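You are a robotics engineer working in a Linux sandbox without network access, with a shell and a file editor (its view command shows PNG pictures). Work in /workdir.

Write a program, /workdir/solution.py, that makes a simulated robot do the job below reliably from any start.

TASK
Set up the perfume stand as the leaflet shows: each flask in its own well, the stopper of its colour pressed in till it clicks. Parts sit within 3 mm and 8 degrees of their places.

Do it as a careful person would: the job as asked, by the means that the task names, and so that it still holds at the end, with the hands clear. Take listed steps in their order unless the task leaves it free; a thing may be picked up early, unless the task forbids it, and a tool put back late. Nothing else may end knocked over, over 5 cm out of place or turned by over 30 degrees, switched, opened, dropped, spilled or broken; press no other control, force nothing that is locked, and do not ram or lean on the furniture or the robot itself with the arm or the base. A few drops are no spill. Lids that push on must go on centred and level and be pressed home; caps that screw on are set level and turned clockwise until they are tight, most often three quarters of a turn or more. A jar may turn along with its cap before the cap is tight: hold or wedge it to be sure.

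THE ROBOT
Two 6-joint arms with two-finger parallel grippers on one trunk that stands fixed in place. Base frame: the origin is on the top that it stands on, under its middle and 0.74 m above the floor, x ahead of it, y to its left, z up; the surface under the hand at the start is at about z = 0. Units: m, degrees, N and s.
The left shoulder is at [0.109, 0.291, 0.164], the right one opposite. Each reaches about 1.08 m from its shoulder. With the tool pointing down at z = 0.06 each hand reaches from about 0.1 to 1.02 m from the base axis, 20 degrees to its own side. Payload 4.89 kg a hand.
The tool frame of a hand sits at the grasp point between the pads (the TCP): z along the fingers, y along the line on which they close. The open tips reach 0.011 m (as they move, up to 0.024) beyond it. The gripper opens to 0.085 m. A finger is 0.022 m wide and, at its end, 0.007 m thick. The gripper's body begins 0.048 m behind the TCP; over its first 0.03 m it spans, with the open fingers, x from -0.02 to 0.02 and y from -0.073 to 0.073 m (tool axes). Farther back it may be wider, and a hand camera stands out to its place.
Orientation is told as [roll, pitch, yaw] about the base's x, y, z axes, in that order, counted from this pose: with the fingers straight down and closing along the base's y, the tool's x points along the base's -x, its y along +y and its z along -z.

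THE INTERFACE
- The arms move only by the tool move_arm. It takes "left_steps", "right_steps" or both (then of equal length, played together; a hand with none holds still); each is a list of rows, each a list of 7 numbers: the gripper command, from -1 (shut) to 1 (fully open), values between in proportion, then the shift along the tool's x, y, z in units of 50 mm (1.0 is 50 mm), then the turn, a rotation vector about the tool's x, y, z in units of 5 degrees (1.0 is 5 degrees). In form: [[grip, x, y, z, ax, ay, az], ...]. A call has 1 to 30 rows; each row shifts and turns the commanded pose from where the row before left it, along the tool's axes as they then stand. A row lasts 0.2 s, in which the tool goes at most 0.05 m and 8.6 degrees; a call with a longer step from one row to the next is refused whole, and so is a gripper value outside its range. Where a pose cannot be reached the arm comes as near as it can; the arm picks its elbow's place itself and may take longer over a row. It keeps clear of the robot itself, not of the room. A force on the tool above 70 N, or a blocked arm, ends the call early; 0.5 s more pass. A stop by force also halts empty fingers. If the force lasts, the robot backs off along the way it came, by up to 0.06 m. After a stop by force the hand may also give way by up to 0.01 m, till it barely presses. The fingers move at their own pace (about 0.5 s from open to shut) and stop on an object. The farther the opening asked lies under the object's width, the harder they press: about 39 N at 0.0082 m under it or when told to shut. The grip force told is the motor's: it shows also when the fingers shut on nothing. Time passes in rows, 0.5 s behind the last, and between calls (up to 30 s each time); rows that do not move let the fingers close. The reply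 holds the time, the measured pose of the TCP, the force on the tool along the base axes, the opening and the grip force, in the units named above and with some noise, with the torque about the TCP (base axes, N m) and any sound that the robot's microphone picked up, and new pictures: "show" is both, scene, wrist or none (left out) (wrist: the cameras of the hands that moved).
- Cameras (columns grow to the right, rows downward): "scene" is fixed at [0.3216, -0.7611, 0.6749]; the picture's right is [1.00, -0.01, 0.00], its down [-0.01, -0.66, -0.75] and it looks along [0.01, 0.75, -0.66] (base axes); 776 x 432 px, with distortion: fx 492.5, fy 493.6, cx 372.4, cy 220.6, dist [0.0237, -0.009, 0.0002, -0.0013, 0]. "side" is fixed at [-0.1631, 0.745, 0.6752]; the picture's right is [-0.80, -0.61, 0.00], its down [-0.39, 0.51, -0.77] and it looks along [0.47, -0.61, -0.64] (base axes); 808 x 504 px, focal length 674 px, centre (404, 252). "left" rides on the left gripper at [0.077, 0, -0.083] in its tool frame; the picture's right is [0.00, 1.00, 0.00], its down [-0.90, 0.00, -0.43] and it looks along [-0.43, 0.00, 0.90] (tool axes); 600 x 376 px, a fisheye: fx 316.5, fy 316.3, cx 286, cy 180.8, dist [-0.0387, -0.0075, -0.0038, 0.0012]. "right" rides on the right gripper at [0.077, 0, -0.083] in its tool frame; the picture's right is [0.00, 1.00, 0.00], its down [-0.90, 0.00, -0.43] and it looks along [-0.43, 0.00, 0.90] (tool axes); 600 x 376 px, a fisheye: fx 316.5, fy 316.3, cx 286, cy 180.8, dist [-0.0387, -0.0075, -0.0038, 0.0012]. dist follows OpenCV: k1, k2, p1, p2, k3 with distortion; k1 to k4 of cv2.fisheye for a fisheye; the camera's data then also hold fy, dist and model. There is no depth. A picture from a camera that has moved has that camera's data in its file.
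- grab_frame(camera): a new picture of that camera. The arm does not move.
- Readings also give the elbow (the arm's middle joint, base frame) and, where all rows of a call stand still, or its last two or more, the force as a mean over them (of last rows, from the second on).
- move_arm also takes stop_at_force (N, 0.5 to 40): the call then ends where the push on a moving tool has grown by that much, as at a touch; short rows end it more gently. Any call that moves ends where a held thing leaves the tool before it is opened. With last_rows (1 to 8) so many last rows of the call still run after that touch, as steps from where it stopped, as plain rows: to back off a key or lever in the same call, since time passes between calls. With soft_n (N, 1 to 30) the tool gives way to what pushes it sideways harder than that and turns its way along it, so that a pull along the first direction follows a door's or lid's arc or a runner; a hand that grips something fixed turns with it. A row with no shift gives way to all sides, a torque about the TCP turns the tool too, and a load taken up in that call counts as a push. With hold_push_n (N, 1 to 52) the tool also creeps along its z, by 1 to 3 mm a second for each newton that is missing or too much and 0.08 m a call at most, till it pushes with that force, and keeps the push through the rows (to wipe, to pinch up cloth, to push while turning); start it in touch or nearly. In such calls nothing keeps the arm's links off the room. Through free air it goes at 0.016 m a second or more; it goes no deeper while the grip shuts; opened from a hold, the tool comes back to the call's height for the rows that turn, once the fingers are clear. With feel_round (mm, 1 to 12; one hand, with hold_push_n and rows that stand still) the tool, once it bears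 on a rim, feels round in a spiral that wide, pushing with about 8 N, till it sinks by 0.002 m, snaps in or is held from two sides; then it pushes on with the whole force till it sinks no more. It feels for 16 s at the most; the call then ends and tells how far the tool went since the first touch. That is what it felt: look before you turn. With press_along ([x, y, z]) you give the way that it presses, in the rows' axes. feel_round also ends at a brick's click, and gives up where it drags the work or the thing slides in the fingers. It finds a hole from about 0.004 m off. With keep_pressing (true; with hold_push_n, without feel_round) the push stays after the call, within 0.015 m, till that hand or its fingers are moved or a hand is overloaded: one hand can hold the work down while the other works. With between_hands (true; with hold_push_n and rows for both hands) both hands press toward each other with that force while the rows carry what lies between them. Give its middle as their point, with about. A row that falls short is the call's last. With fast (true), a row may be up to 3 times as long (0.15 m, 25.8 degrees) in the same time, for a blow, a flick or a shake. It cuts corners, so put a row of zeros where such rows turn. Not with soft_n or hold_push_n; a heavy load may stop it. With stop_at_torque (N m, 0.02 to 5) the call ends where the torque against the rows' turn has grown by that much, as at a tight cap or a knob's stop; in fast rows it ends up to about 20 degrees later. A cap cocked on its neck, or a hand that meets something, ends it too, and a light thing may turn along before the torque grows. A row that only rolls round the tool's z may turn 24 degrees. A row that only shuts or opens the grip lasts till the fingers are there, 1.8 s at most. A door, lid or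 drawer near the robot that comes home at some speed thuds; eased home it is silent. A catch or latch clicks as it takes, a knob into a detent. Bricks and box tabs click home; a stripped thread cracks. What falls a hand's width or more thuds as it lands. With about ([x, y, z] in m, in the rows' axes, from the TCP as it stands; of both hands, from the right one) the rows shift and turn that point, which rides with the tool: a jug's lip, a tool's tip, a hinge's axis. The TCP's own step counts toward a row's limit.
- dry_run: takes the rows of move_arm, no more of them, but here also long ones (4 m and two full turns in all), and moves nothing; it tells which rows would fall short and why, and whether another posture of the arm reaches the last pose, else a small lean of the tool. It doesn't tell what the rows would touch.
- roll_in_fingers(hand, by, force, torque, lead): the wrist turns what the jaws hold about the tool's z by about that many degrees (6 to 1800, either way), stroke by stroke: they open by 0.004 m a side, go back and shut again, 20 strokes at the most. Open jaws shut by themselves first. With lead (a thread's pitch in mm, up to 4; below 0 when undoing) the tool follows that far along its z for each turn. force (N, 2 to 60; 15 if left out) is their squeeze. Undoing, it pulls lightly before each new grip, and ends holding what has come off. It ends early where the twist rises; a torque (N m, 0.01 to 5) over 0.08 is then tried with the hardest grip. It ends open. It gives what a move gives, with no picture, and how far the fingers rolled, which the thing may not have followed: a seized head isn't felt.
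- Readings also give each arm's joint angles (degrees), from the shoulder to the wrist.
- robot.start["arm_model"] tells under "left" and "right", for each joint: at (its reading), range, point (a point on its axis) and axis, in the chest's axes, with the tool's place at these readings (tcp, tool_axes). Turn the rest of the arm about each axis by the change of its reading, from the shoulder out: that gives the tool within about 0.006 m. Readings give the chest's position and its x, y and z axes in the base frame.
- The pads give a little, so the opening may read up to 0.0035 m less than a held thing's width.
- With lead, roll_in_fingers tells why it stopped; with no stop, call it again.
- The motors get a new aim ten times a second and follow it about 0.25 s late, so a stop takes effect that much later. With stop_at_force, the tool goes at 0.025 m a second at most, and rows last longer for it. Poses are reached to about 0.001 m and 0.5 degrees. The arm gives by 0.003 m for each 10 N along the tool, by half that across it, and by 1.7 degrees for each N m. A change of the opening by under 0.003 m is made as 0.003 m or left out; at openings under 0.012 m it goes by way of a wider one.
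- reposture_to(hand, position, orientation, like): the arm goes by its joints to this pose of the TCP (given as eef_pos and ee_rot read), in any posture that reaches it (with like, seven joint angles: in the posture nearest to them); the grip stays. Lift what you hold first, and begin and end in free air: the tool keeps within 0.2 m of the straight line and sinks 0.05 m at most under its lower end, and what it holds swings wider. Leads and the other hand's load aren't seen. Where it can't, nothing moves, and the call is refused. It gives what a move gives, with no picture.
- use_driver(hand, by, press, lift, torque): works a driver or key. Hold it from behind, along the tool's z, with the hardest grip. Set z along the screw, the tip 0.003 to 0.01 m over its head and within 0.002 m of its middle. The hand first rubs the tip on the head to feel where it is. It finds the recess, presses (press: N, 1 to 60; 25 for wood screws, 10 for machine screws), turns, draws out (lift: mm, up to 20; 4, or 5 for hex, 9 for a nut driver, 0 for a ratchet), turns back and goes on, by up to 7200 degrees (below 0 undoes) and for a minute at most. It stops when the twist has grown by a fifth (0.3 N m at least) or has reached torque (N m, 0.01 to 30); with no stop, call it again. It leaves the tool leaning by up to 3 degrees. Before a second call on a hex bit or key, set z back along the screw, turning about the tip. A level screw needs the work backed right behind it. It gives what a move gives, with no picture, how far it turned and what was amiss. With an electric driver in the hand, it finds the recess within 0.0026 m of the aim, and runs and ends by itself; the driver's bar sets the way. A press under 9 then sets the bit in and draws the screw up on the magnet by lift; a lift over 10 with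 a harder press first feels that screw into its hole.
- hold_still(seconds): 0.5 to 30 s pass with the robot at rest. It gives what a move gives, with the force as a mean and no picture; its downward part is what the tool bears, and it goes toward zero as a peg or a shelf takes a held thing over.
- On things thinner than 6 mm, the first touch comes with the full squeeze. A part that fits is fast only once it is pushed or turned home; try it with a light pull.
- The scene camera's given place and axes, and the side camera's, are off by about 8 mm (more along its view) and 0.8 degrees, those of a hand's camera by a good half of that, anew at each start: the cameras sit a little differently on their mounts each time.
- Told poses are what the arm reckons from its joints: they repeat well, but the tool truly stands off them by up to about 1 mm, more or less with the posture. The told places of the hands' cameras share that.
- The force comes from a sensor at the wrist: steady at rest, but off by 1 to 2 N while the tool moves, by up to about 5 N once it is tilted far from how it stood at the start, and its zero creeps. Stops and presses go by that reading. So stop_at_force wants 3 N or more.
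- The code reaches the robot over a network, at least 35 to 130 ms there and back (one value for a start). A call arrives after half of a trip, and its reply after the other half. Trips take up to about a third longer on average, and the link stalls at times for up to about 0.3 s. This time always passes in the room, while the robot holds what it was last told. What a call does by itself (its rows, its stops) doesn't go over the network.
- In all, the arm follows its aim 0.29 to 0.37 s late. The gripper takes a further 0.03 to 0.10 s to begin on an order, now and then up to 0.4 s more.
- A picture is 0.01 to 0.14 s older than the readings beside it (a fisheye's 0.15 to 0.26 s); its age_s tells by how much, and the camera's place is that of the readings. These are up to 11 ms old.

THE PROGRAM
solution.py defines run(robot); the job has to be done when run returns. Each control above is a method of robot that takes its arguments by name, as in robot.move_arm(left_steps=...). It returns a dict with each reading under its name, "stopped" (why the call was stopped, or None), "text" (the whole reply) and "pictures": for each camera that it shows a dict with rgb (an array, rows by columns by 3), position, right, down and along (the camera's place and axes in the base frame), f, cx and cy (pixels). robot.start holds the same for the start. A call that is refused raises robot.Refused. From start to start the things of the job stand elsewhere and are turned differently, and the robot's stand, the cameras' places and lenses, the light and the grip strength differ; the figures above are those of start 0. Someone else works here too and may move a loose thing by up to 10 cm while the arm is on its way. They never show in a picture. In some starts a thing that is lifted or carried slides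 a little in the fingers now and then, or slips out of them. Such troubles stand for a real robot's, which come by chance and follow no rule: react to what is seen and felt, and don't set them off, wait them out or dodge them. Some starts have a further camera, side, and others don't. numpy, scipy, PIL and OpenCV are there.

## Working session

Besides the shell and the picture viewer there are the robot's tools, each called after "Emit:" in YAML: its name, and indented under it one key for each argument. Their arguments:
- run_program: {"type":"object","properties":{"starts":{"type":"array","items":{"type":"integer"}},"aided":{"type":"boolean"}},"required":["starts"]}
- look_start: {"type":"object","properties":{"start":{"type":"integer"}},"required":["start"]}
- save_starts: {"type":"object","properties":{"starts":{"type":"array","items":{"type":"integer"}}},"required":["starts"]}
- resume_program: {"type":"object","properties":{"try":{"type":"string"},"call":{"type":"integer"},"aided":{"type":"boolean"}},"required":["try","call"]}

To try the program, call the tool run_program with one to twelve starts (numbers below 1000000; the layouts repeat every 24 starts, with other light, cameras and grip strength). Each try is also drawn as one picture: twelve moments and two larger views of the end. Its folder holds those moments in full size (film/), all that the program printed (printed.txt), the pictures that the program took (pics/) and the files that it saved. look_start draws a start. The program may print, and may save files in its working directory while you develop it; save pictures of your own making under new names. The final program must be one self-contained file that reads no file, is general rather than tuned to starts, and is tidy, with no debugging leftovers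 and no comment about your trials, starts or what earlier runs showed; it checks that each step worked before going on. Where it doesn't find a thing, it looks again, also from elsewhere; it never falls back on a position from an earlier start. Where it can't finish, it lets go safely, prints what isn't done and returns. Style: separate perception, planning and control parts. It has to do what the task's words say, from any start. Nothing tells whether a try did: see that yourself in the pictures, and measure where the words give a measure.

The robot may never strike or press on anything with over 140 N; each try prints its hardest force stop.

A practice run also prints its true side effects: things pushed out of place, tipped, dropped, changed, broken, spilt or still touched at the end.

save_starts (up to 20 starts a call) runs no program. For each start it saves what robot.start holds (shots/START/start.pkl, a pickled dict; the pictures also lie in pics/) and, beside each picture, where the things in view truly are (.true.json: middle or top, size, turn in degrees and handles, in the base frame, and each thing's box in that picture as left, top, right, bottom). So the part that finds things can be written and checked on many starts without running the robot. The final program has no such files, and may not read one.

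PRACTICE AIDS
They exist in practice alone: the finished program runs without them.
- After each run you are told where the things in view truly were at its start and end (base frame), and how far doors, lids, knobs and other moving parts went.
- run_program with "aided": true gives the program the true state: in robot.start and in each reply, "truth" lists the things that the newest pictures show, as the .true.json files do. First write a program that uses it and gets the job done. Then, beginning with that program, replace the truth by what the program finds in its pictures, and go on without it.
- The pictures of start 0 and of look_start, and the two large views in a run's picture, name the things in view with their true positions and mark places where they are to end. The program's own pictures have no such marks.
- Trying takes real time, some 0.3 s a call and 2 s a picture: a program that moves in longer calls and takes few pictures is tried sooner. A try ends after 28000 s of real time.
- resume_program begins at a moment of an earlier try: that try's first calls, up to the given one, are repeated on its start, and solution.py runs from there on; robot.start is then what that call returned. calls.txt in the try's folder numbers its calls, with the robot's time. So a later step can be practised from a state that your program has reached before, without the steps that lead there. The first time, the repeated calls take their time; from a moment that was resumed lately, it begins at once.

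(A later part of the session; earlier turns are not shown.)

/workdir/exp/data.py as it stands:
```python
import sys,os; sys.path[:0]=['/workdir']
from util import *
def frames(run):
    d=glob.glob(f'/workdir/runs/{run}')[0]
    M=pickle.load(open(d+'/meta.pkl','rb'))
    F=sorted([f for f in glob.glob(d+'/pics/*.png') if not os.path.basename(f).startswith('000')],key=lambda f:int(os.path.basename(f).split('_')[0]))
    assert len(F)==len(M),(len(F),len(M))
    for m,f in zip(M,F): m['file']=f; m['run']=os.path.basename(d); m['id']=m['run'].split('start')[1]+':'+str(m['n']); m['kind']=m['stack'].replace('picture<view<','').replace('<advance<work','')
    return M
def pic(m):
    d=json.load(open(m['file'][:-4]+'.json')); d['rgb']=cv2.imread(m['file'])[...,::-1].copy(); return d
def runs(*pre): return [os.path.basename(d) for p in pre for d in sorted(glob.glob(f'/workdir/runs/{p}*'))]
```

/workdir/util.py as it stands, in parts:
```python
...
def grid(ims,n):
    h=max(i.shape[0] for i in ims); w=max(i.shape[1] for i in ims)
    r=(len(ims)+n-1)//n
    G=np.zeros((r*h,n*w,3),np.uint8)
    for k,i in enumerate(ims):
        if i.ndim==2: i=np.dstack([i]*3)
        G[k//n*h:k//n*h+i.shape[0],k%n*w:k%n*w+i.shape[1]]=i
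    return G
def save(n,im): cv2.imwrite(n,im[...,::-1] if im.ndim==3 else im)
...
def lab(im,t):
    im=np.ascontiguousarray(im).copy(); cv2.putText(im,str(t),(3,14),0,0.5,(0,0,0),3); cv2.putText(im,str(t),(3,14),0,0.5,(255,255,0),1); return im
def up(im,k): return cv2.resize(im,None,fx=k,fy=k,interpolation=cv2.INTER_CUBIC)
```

View /workdir/v/a.png

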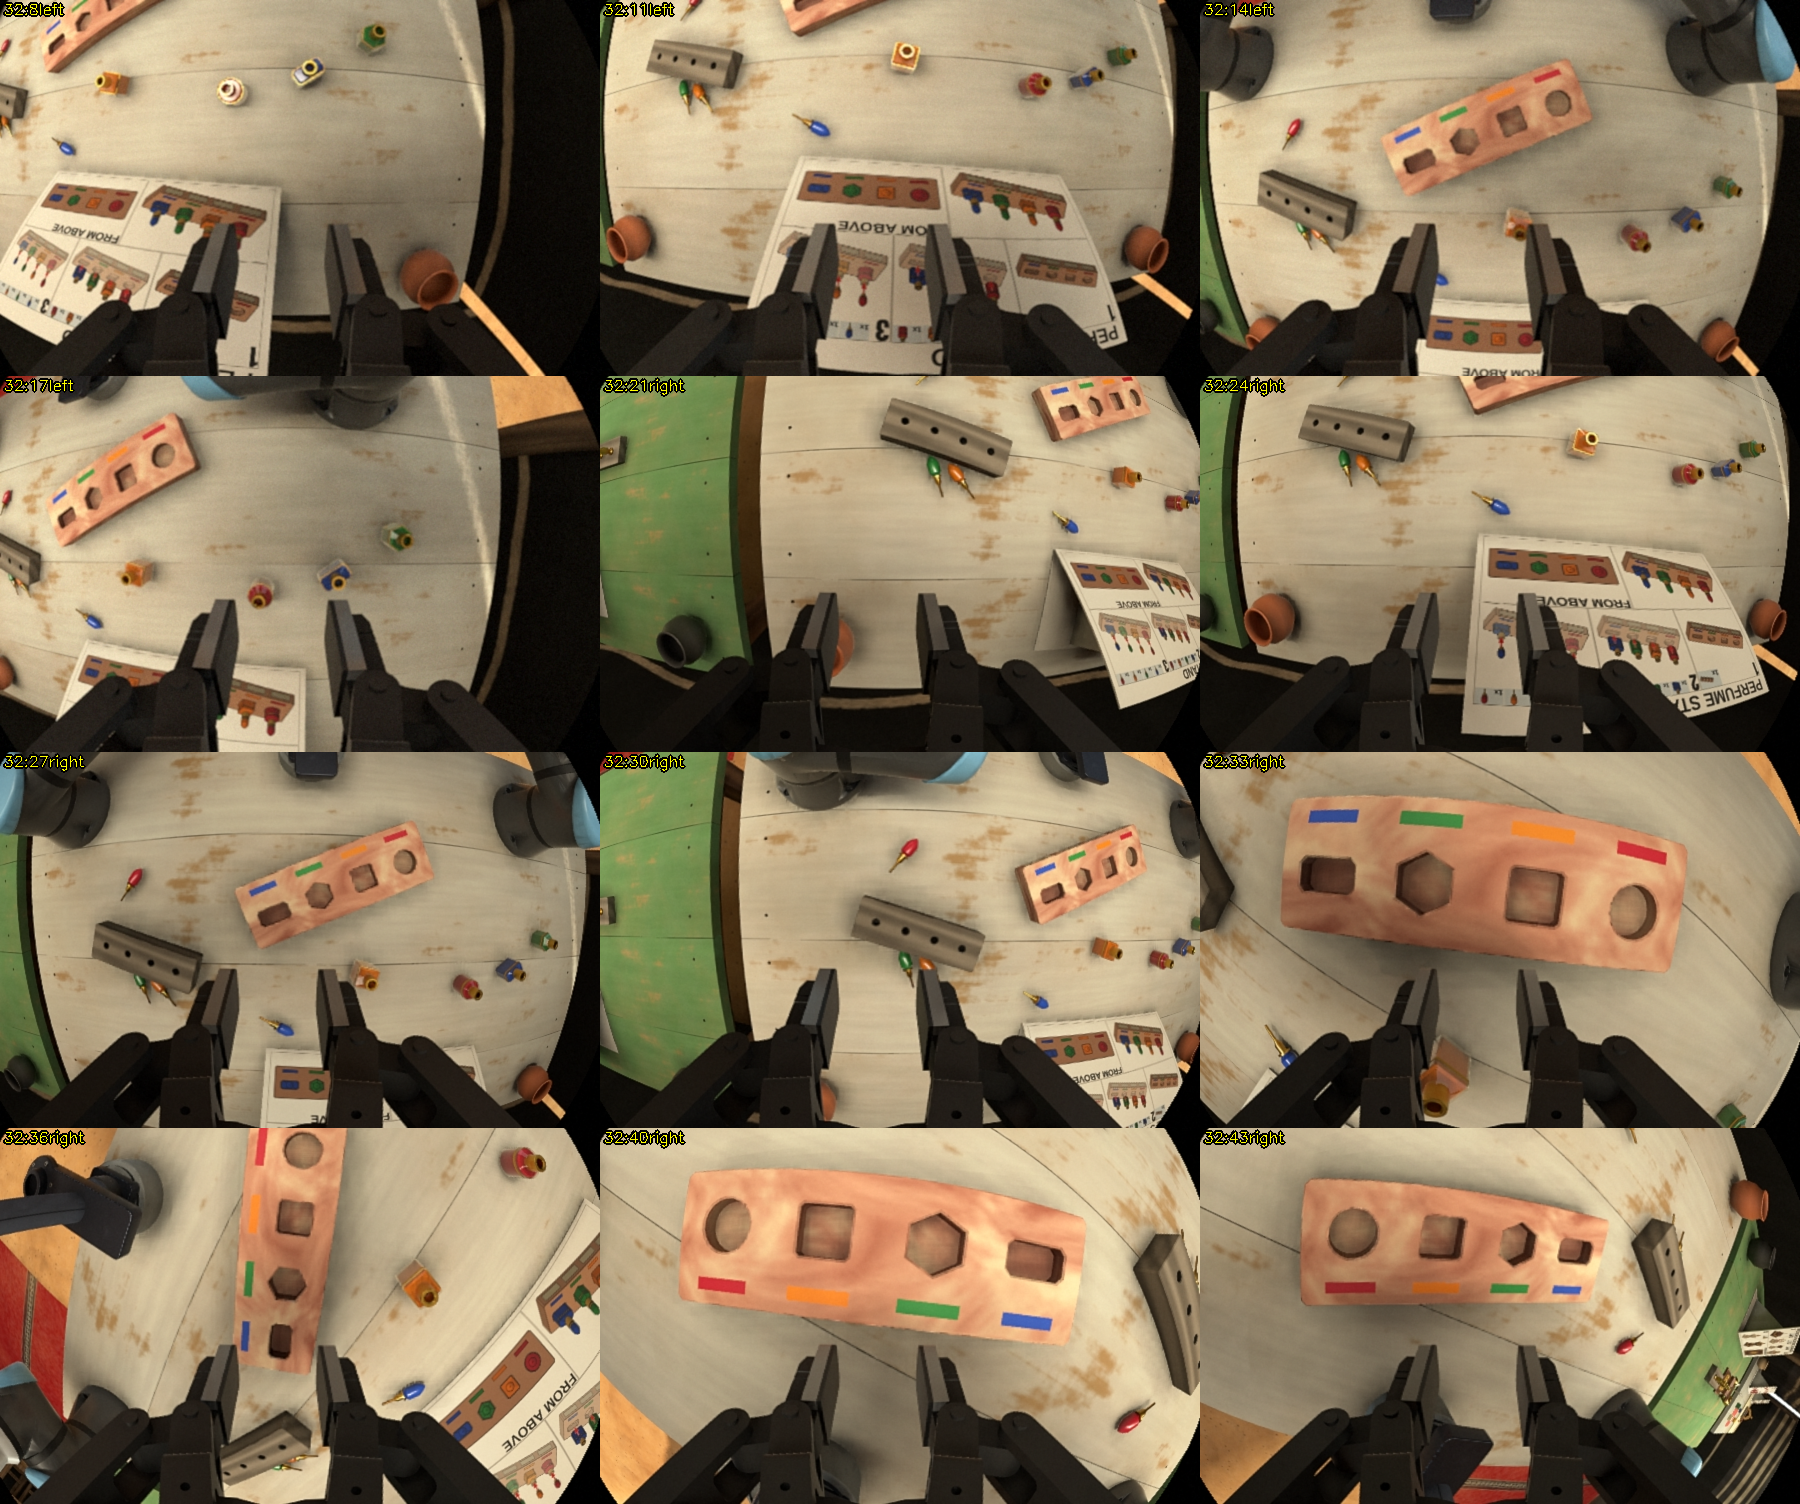

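```bash
cd /workdir && python - <<'E'
exec(open('exp/data.py').read())
A=[m for r in runs('012','013') for m in frames(r)]
rng=np.random.default_rng(1)
def some(kind,k,n): 
    L=[m for m in A if m['kind']==kind and m['part'][0]==k]; return [L[i] for i in rng.choice(len(L),n,replace=False)]
ims=[lab(up(pic(m)['rgb'][55:195,215:355],2),m['id']) for m in some('look<examine','flask',12)]
ims+=[lab(cv2.resize(pic(m)['rgb'][120:320,185:385],(280,280)),m['id']) for m in some('confirm<pick','flask',6)+some('hover_over_home<seat_flask','flask',6)+some('confirm<pick','stopper',6)]]
save('v/a.png',grid(ims,6))
ims=[lab(pic(m)['rgb'],m['id']) for m in some('hover_over_home<seat_flask','flask',1)+some('confirm<press','stopper',2)+some('hover_over_home<insert_stopper','stopper',4)+some('insert_stopper','stopper',2)]]
save('v/b.png',grid(ims,3))
E
```

```text
  File "<stdin>", line 7
    ims+=[lab(cv2.resize(pic(m)['rgb'][120:320,185:385],(280,280)),m['id']) for m in some('confirm<pick','flask',6)+some('hover_over_home<seat_flask','flask',6)+some('confirm<pick','stopper',6)]]
                                                                                                                                                                                                  ^
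SyntaxError: unmatched ']'
```

View /workdir/v/a.png

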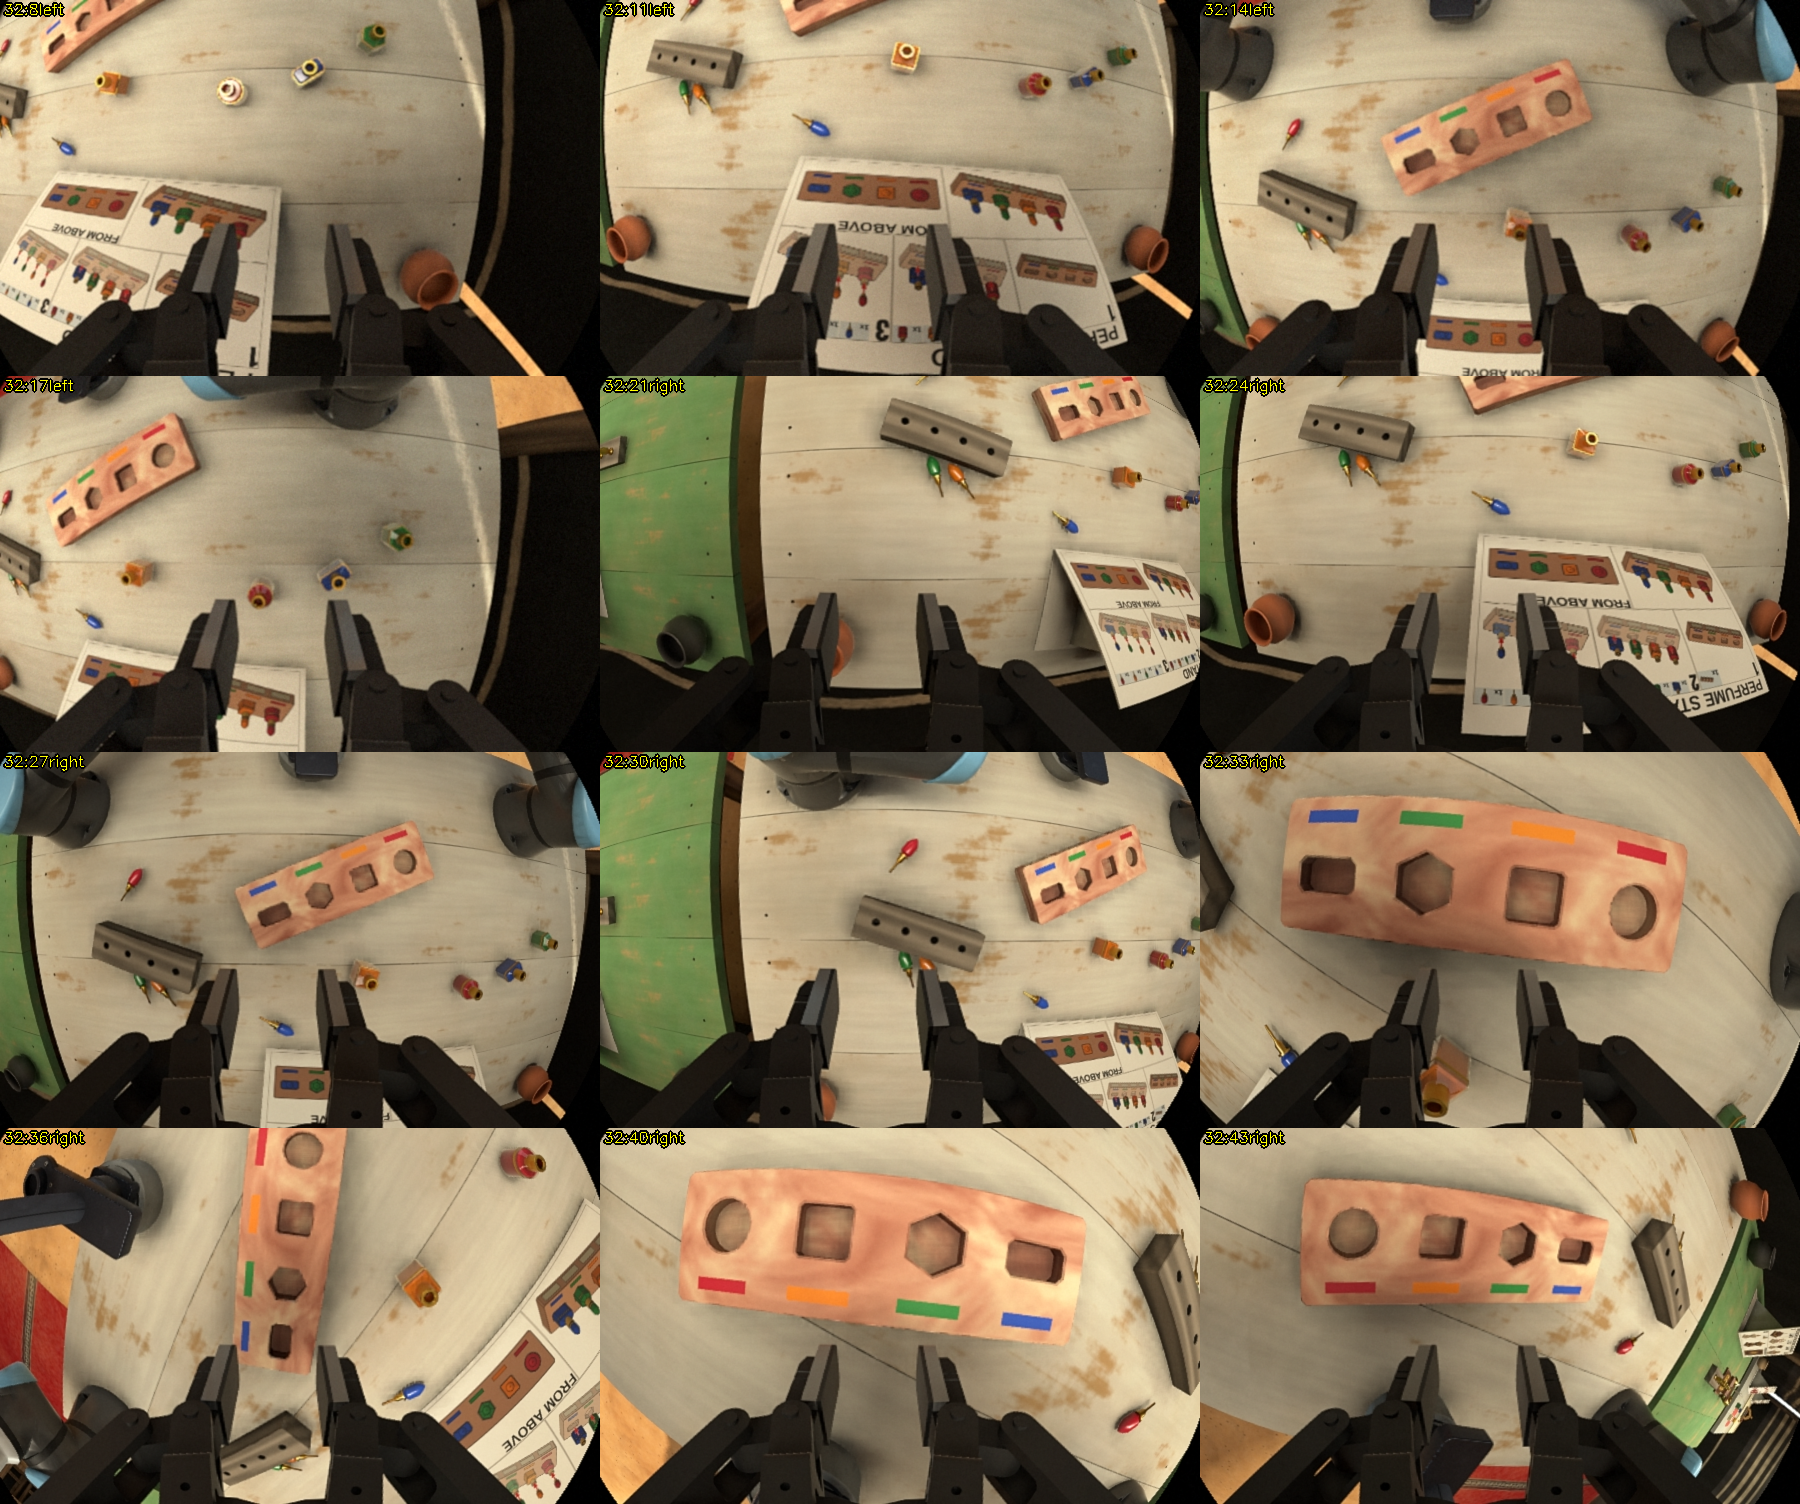

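View /workdir/v/b.png

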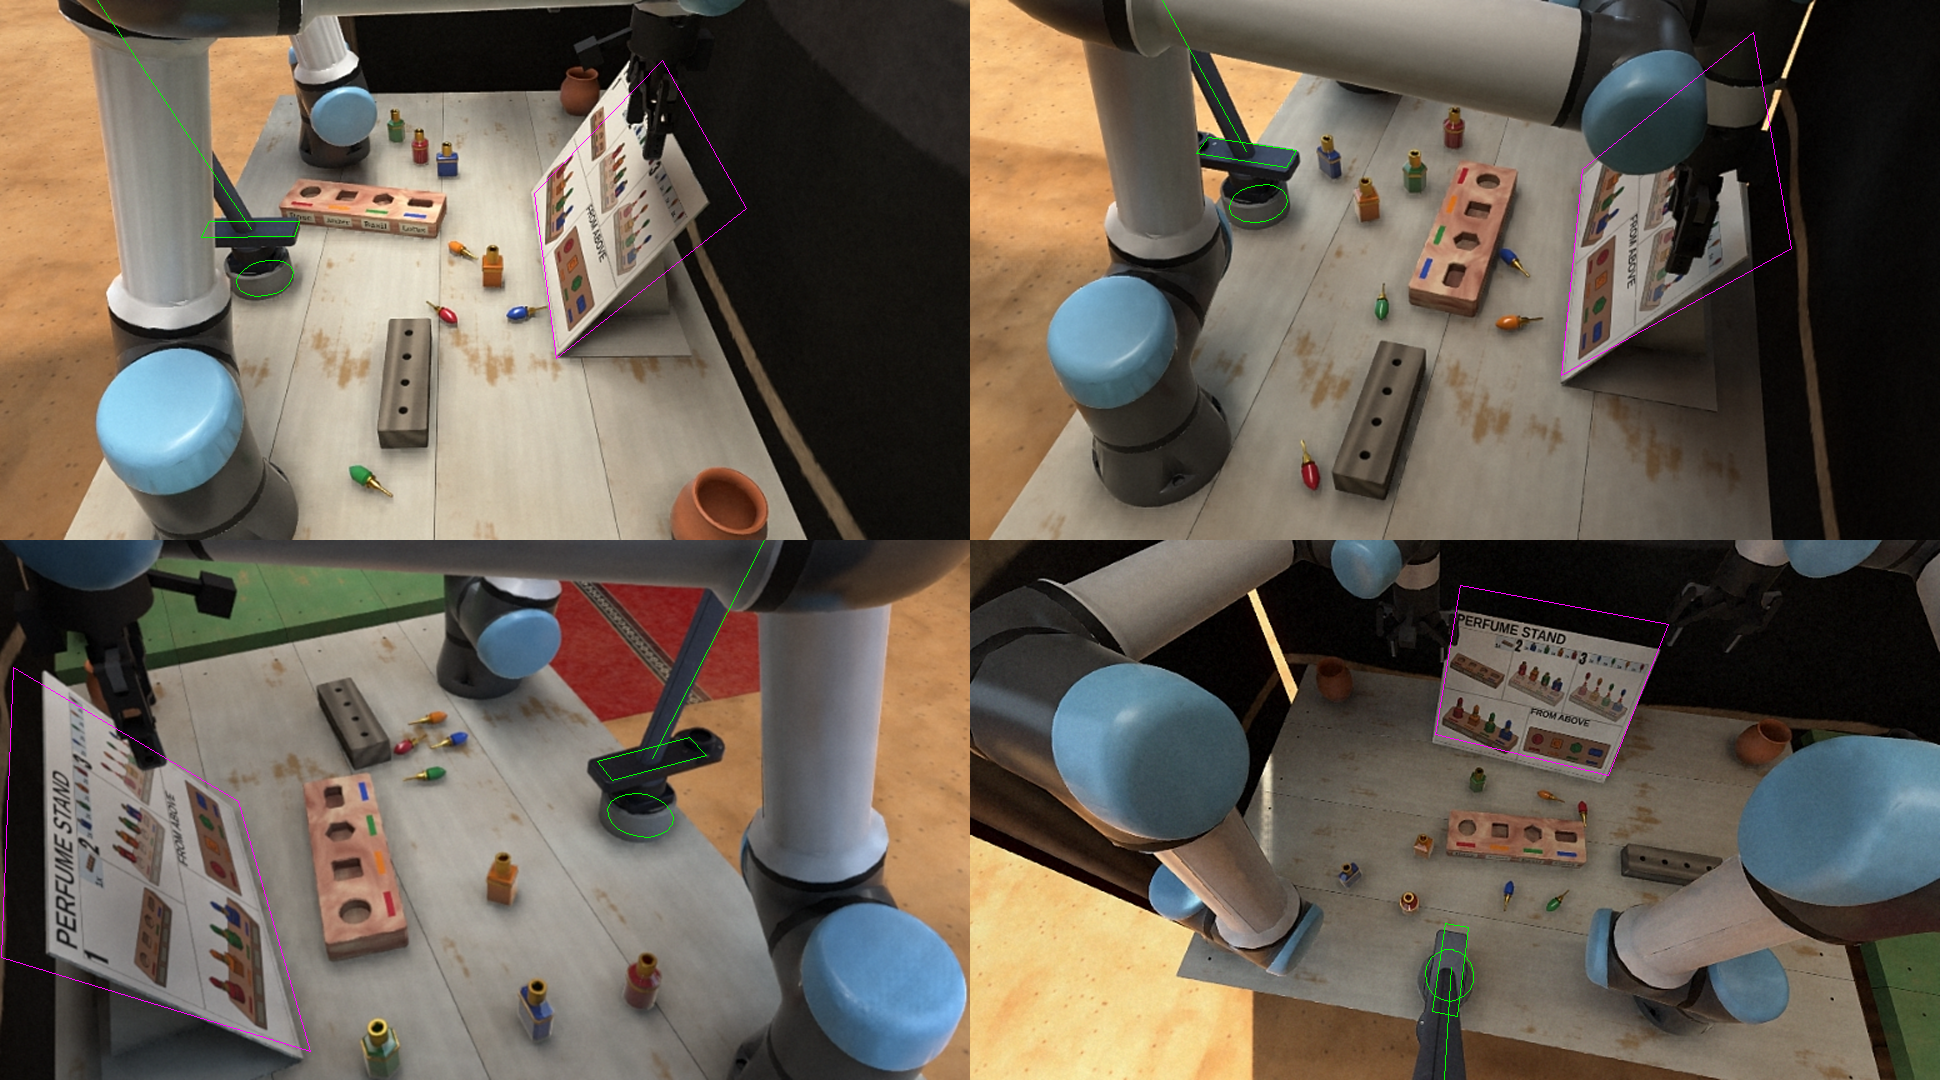

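```bash
cd /workdir && rm -f v/a.png v/b.png; python - <<'E'
exec(open('exp/data.py').read())
A=[m for r in runs('012','013') for m in frames(r)]
rng=np.random.default_rng(1)
def some(kind,k,n): 
    L=[m for m in A if m['kind']==kind and m['part'][0]==k]; return [L[i] for i in rng.choice(len(L),n,replace=False)]
ims=[lab(up(pic(m)['rgb'][55:195,215:355],2),m['id']) for m in some('look<examine','flask',12)]
ims+=[lab(cv2.resize(pic(m)['rgb'][120:320,185:385],(280,280)),m['id']) for m in some('confirm<pick','flask',6)+some('hover_over_home<seat_flask','flask',6)+some('confirm<pick','stopper',6)]
save('v/a.png',grid(ims,6))
ims=[lab(pic(m)['rgb'],m['id']) for m in some('hover_over_home<seat_flask','flask',1)+some('confirm<press','stopper',2)+some('hover_over_home<insert_stopper','stopper',4)+some('insert_stopper','stopper',2)]
save('v/b.png',grid(ims,3))
E
```

```text
(no output)
```

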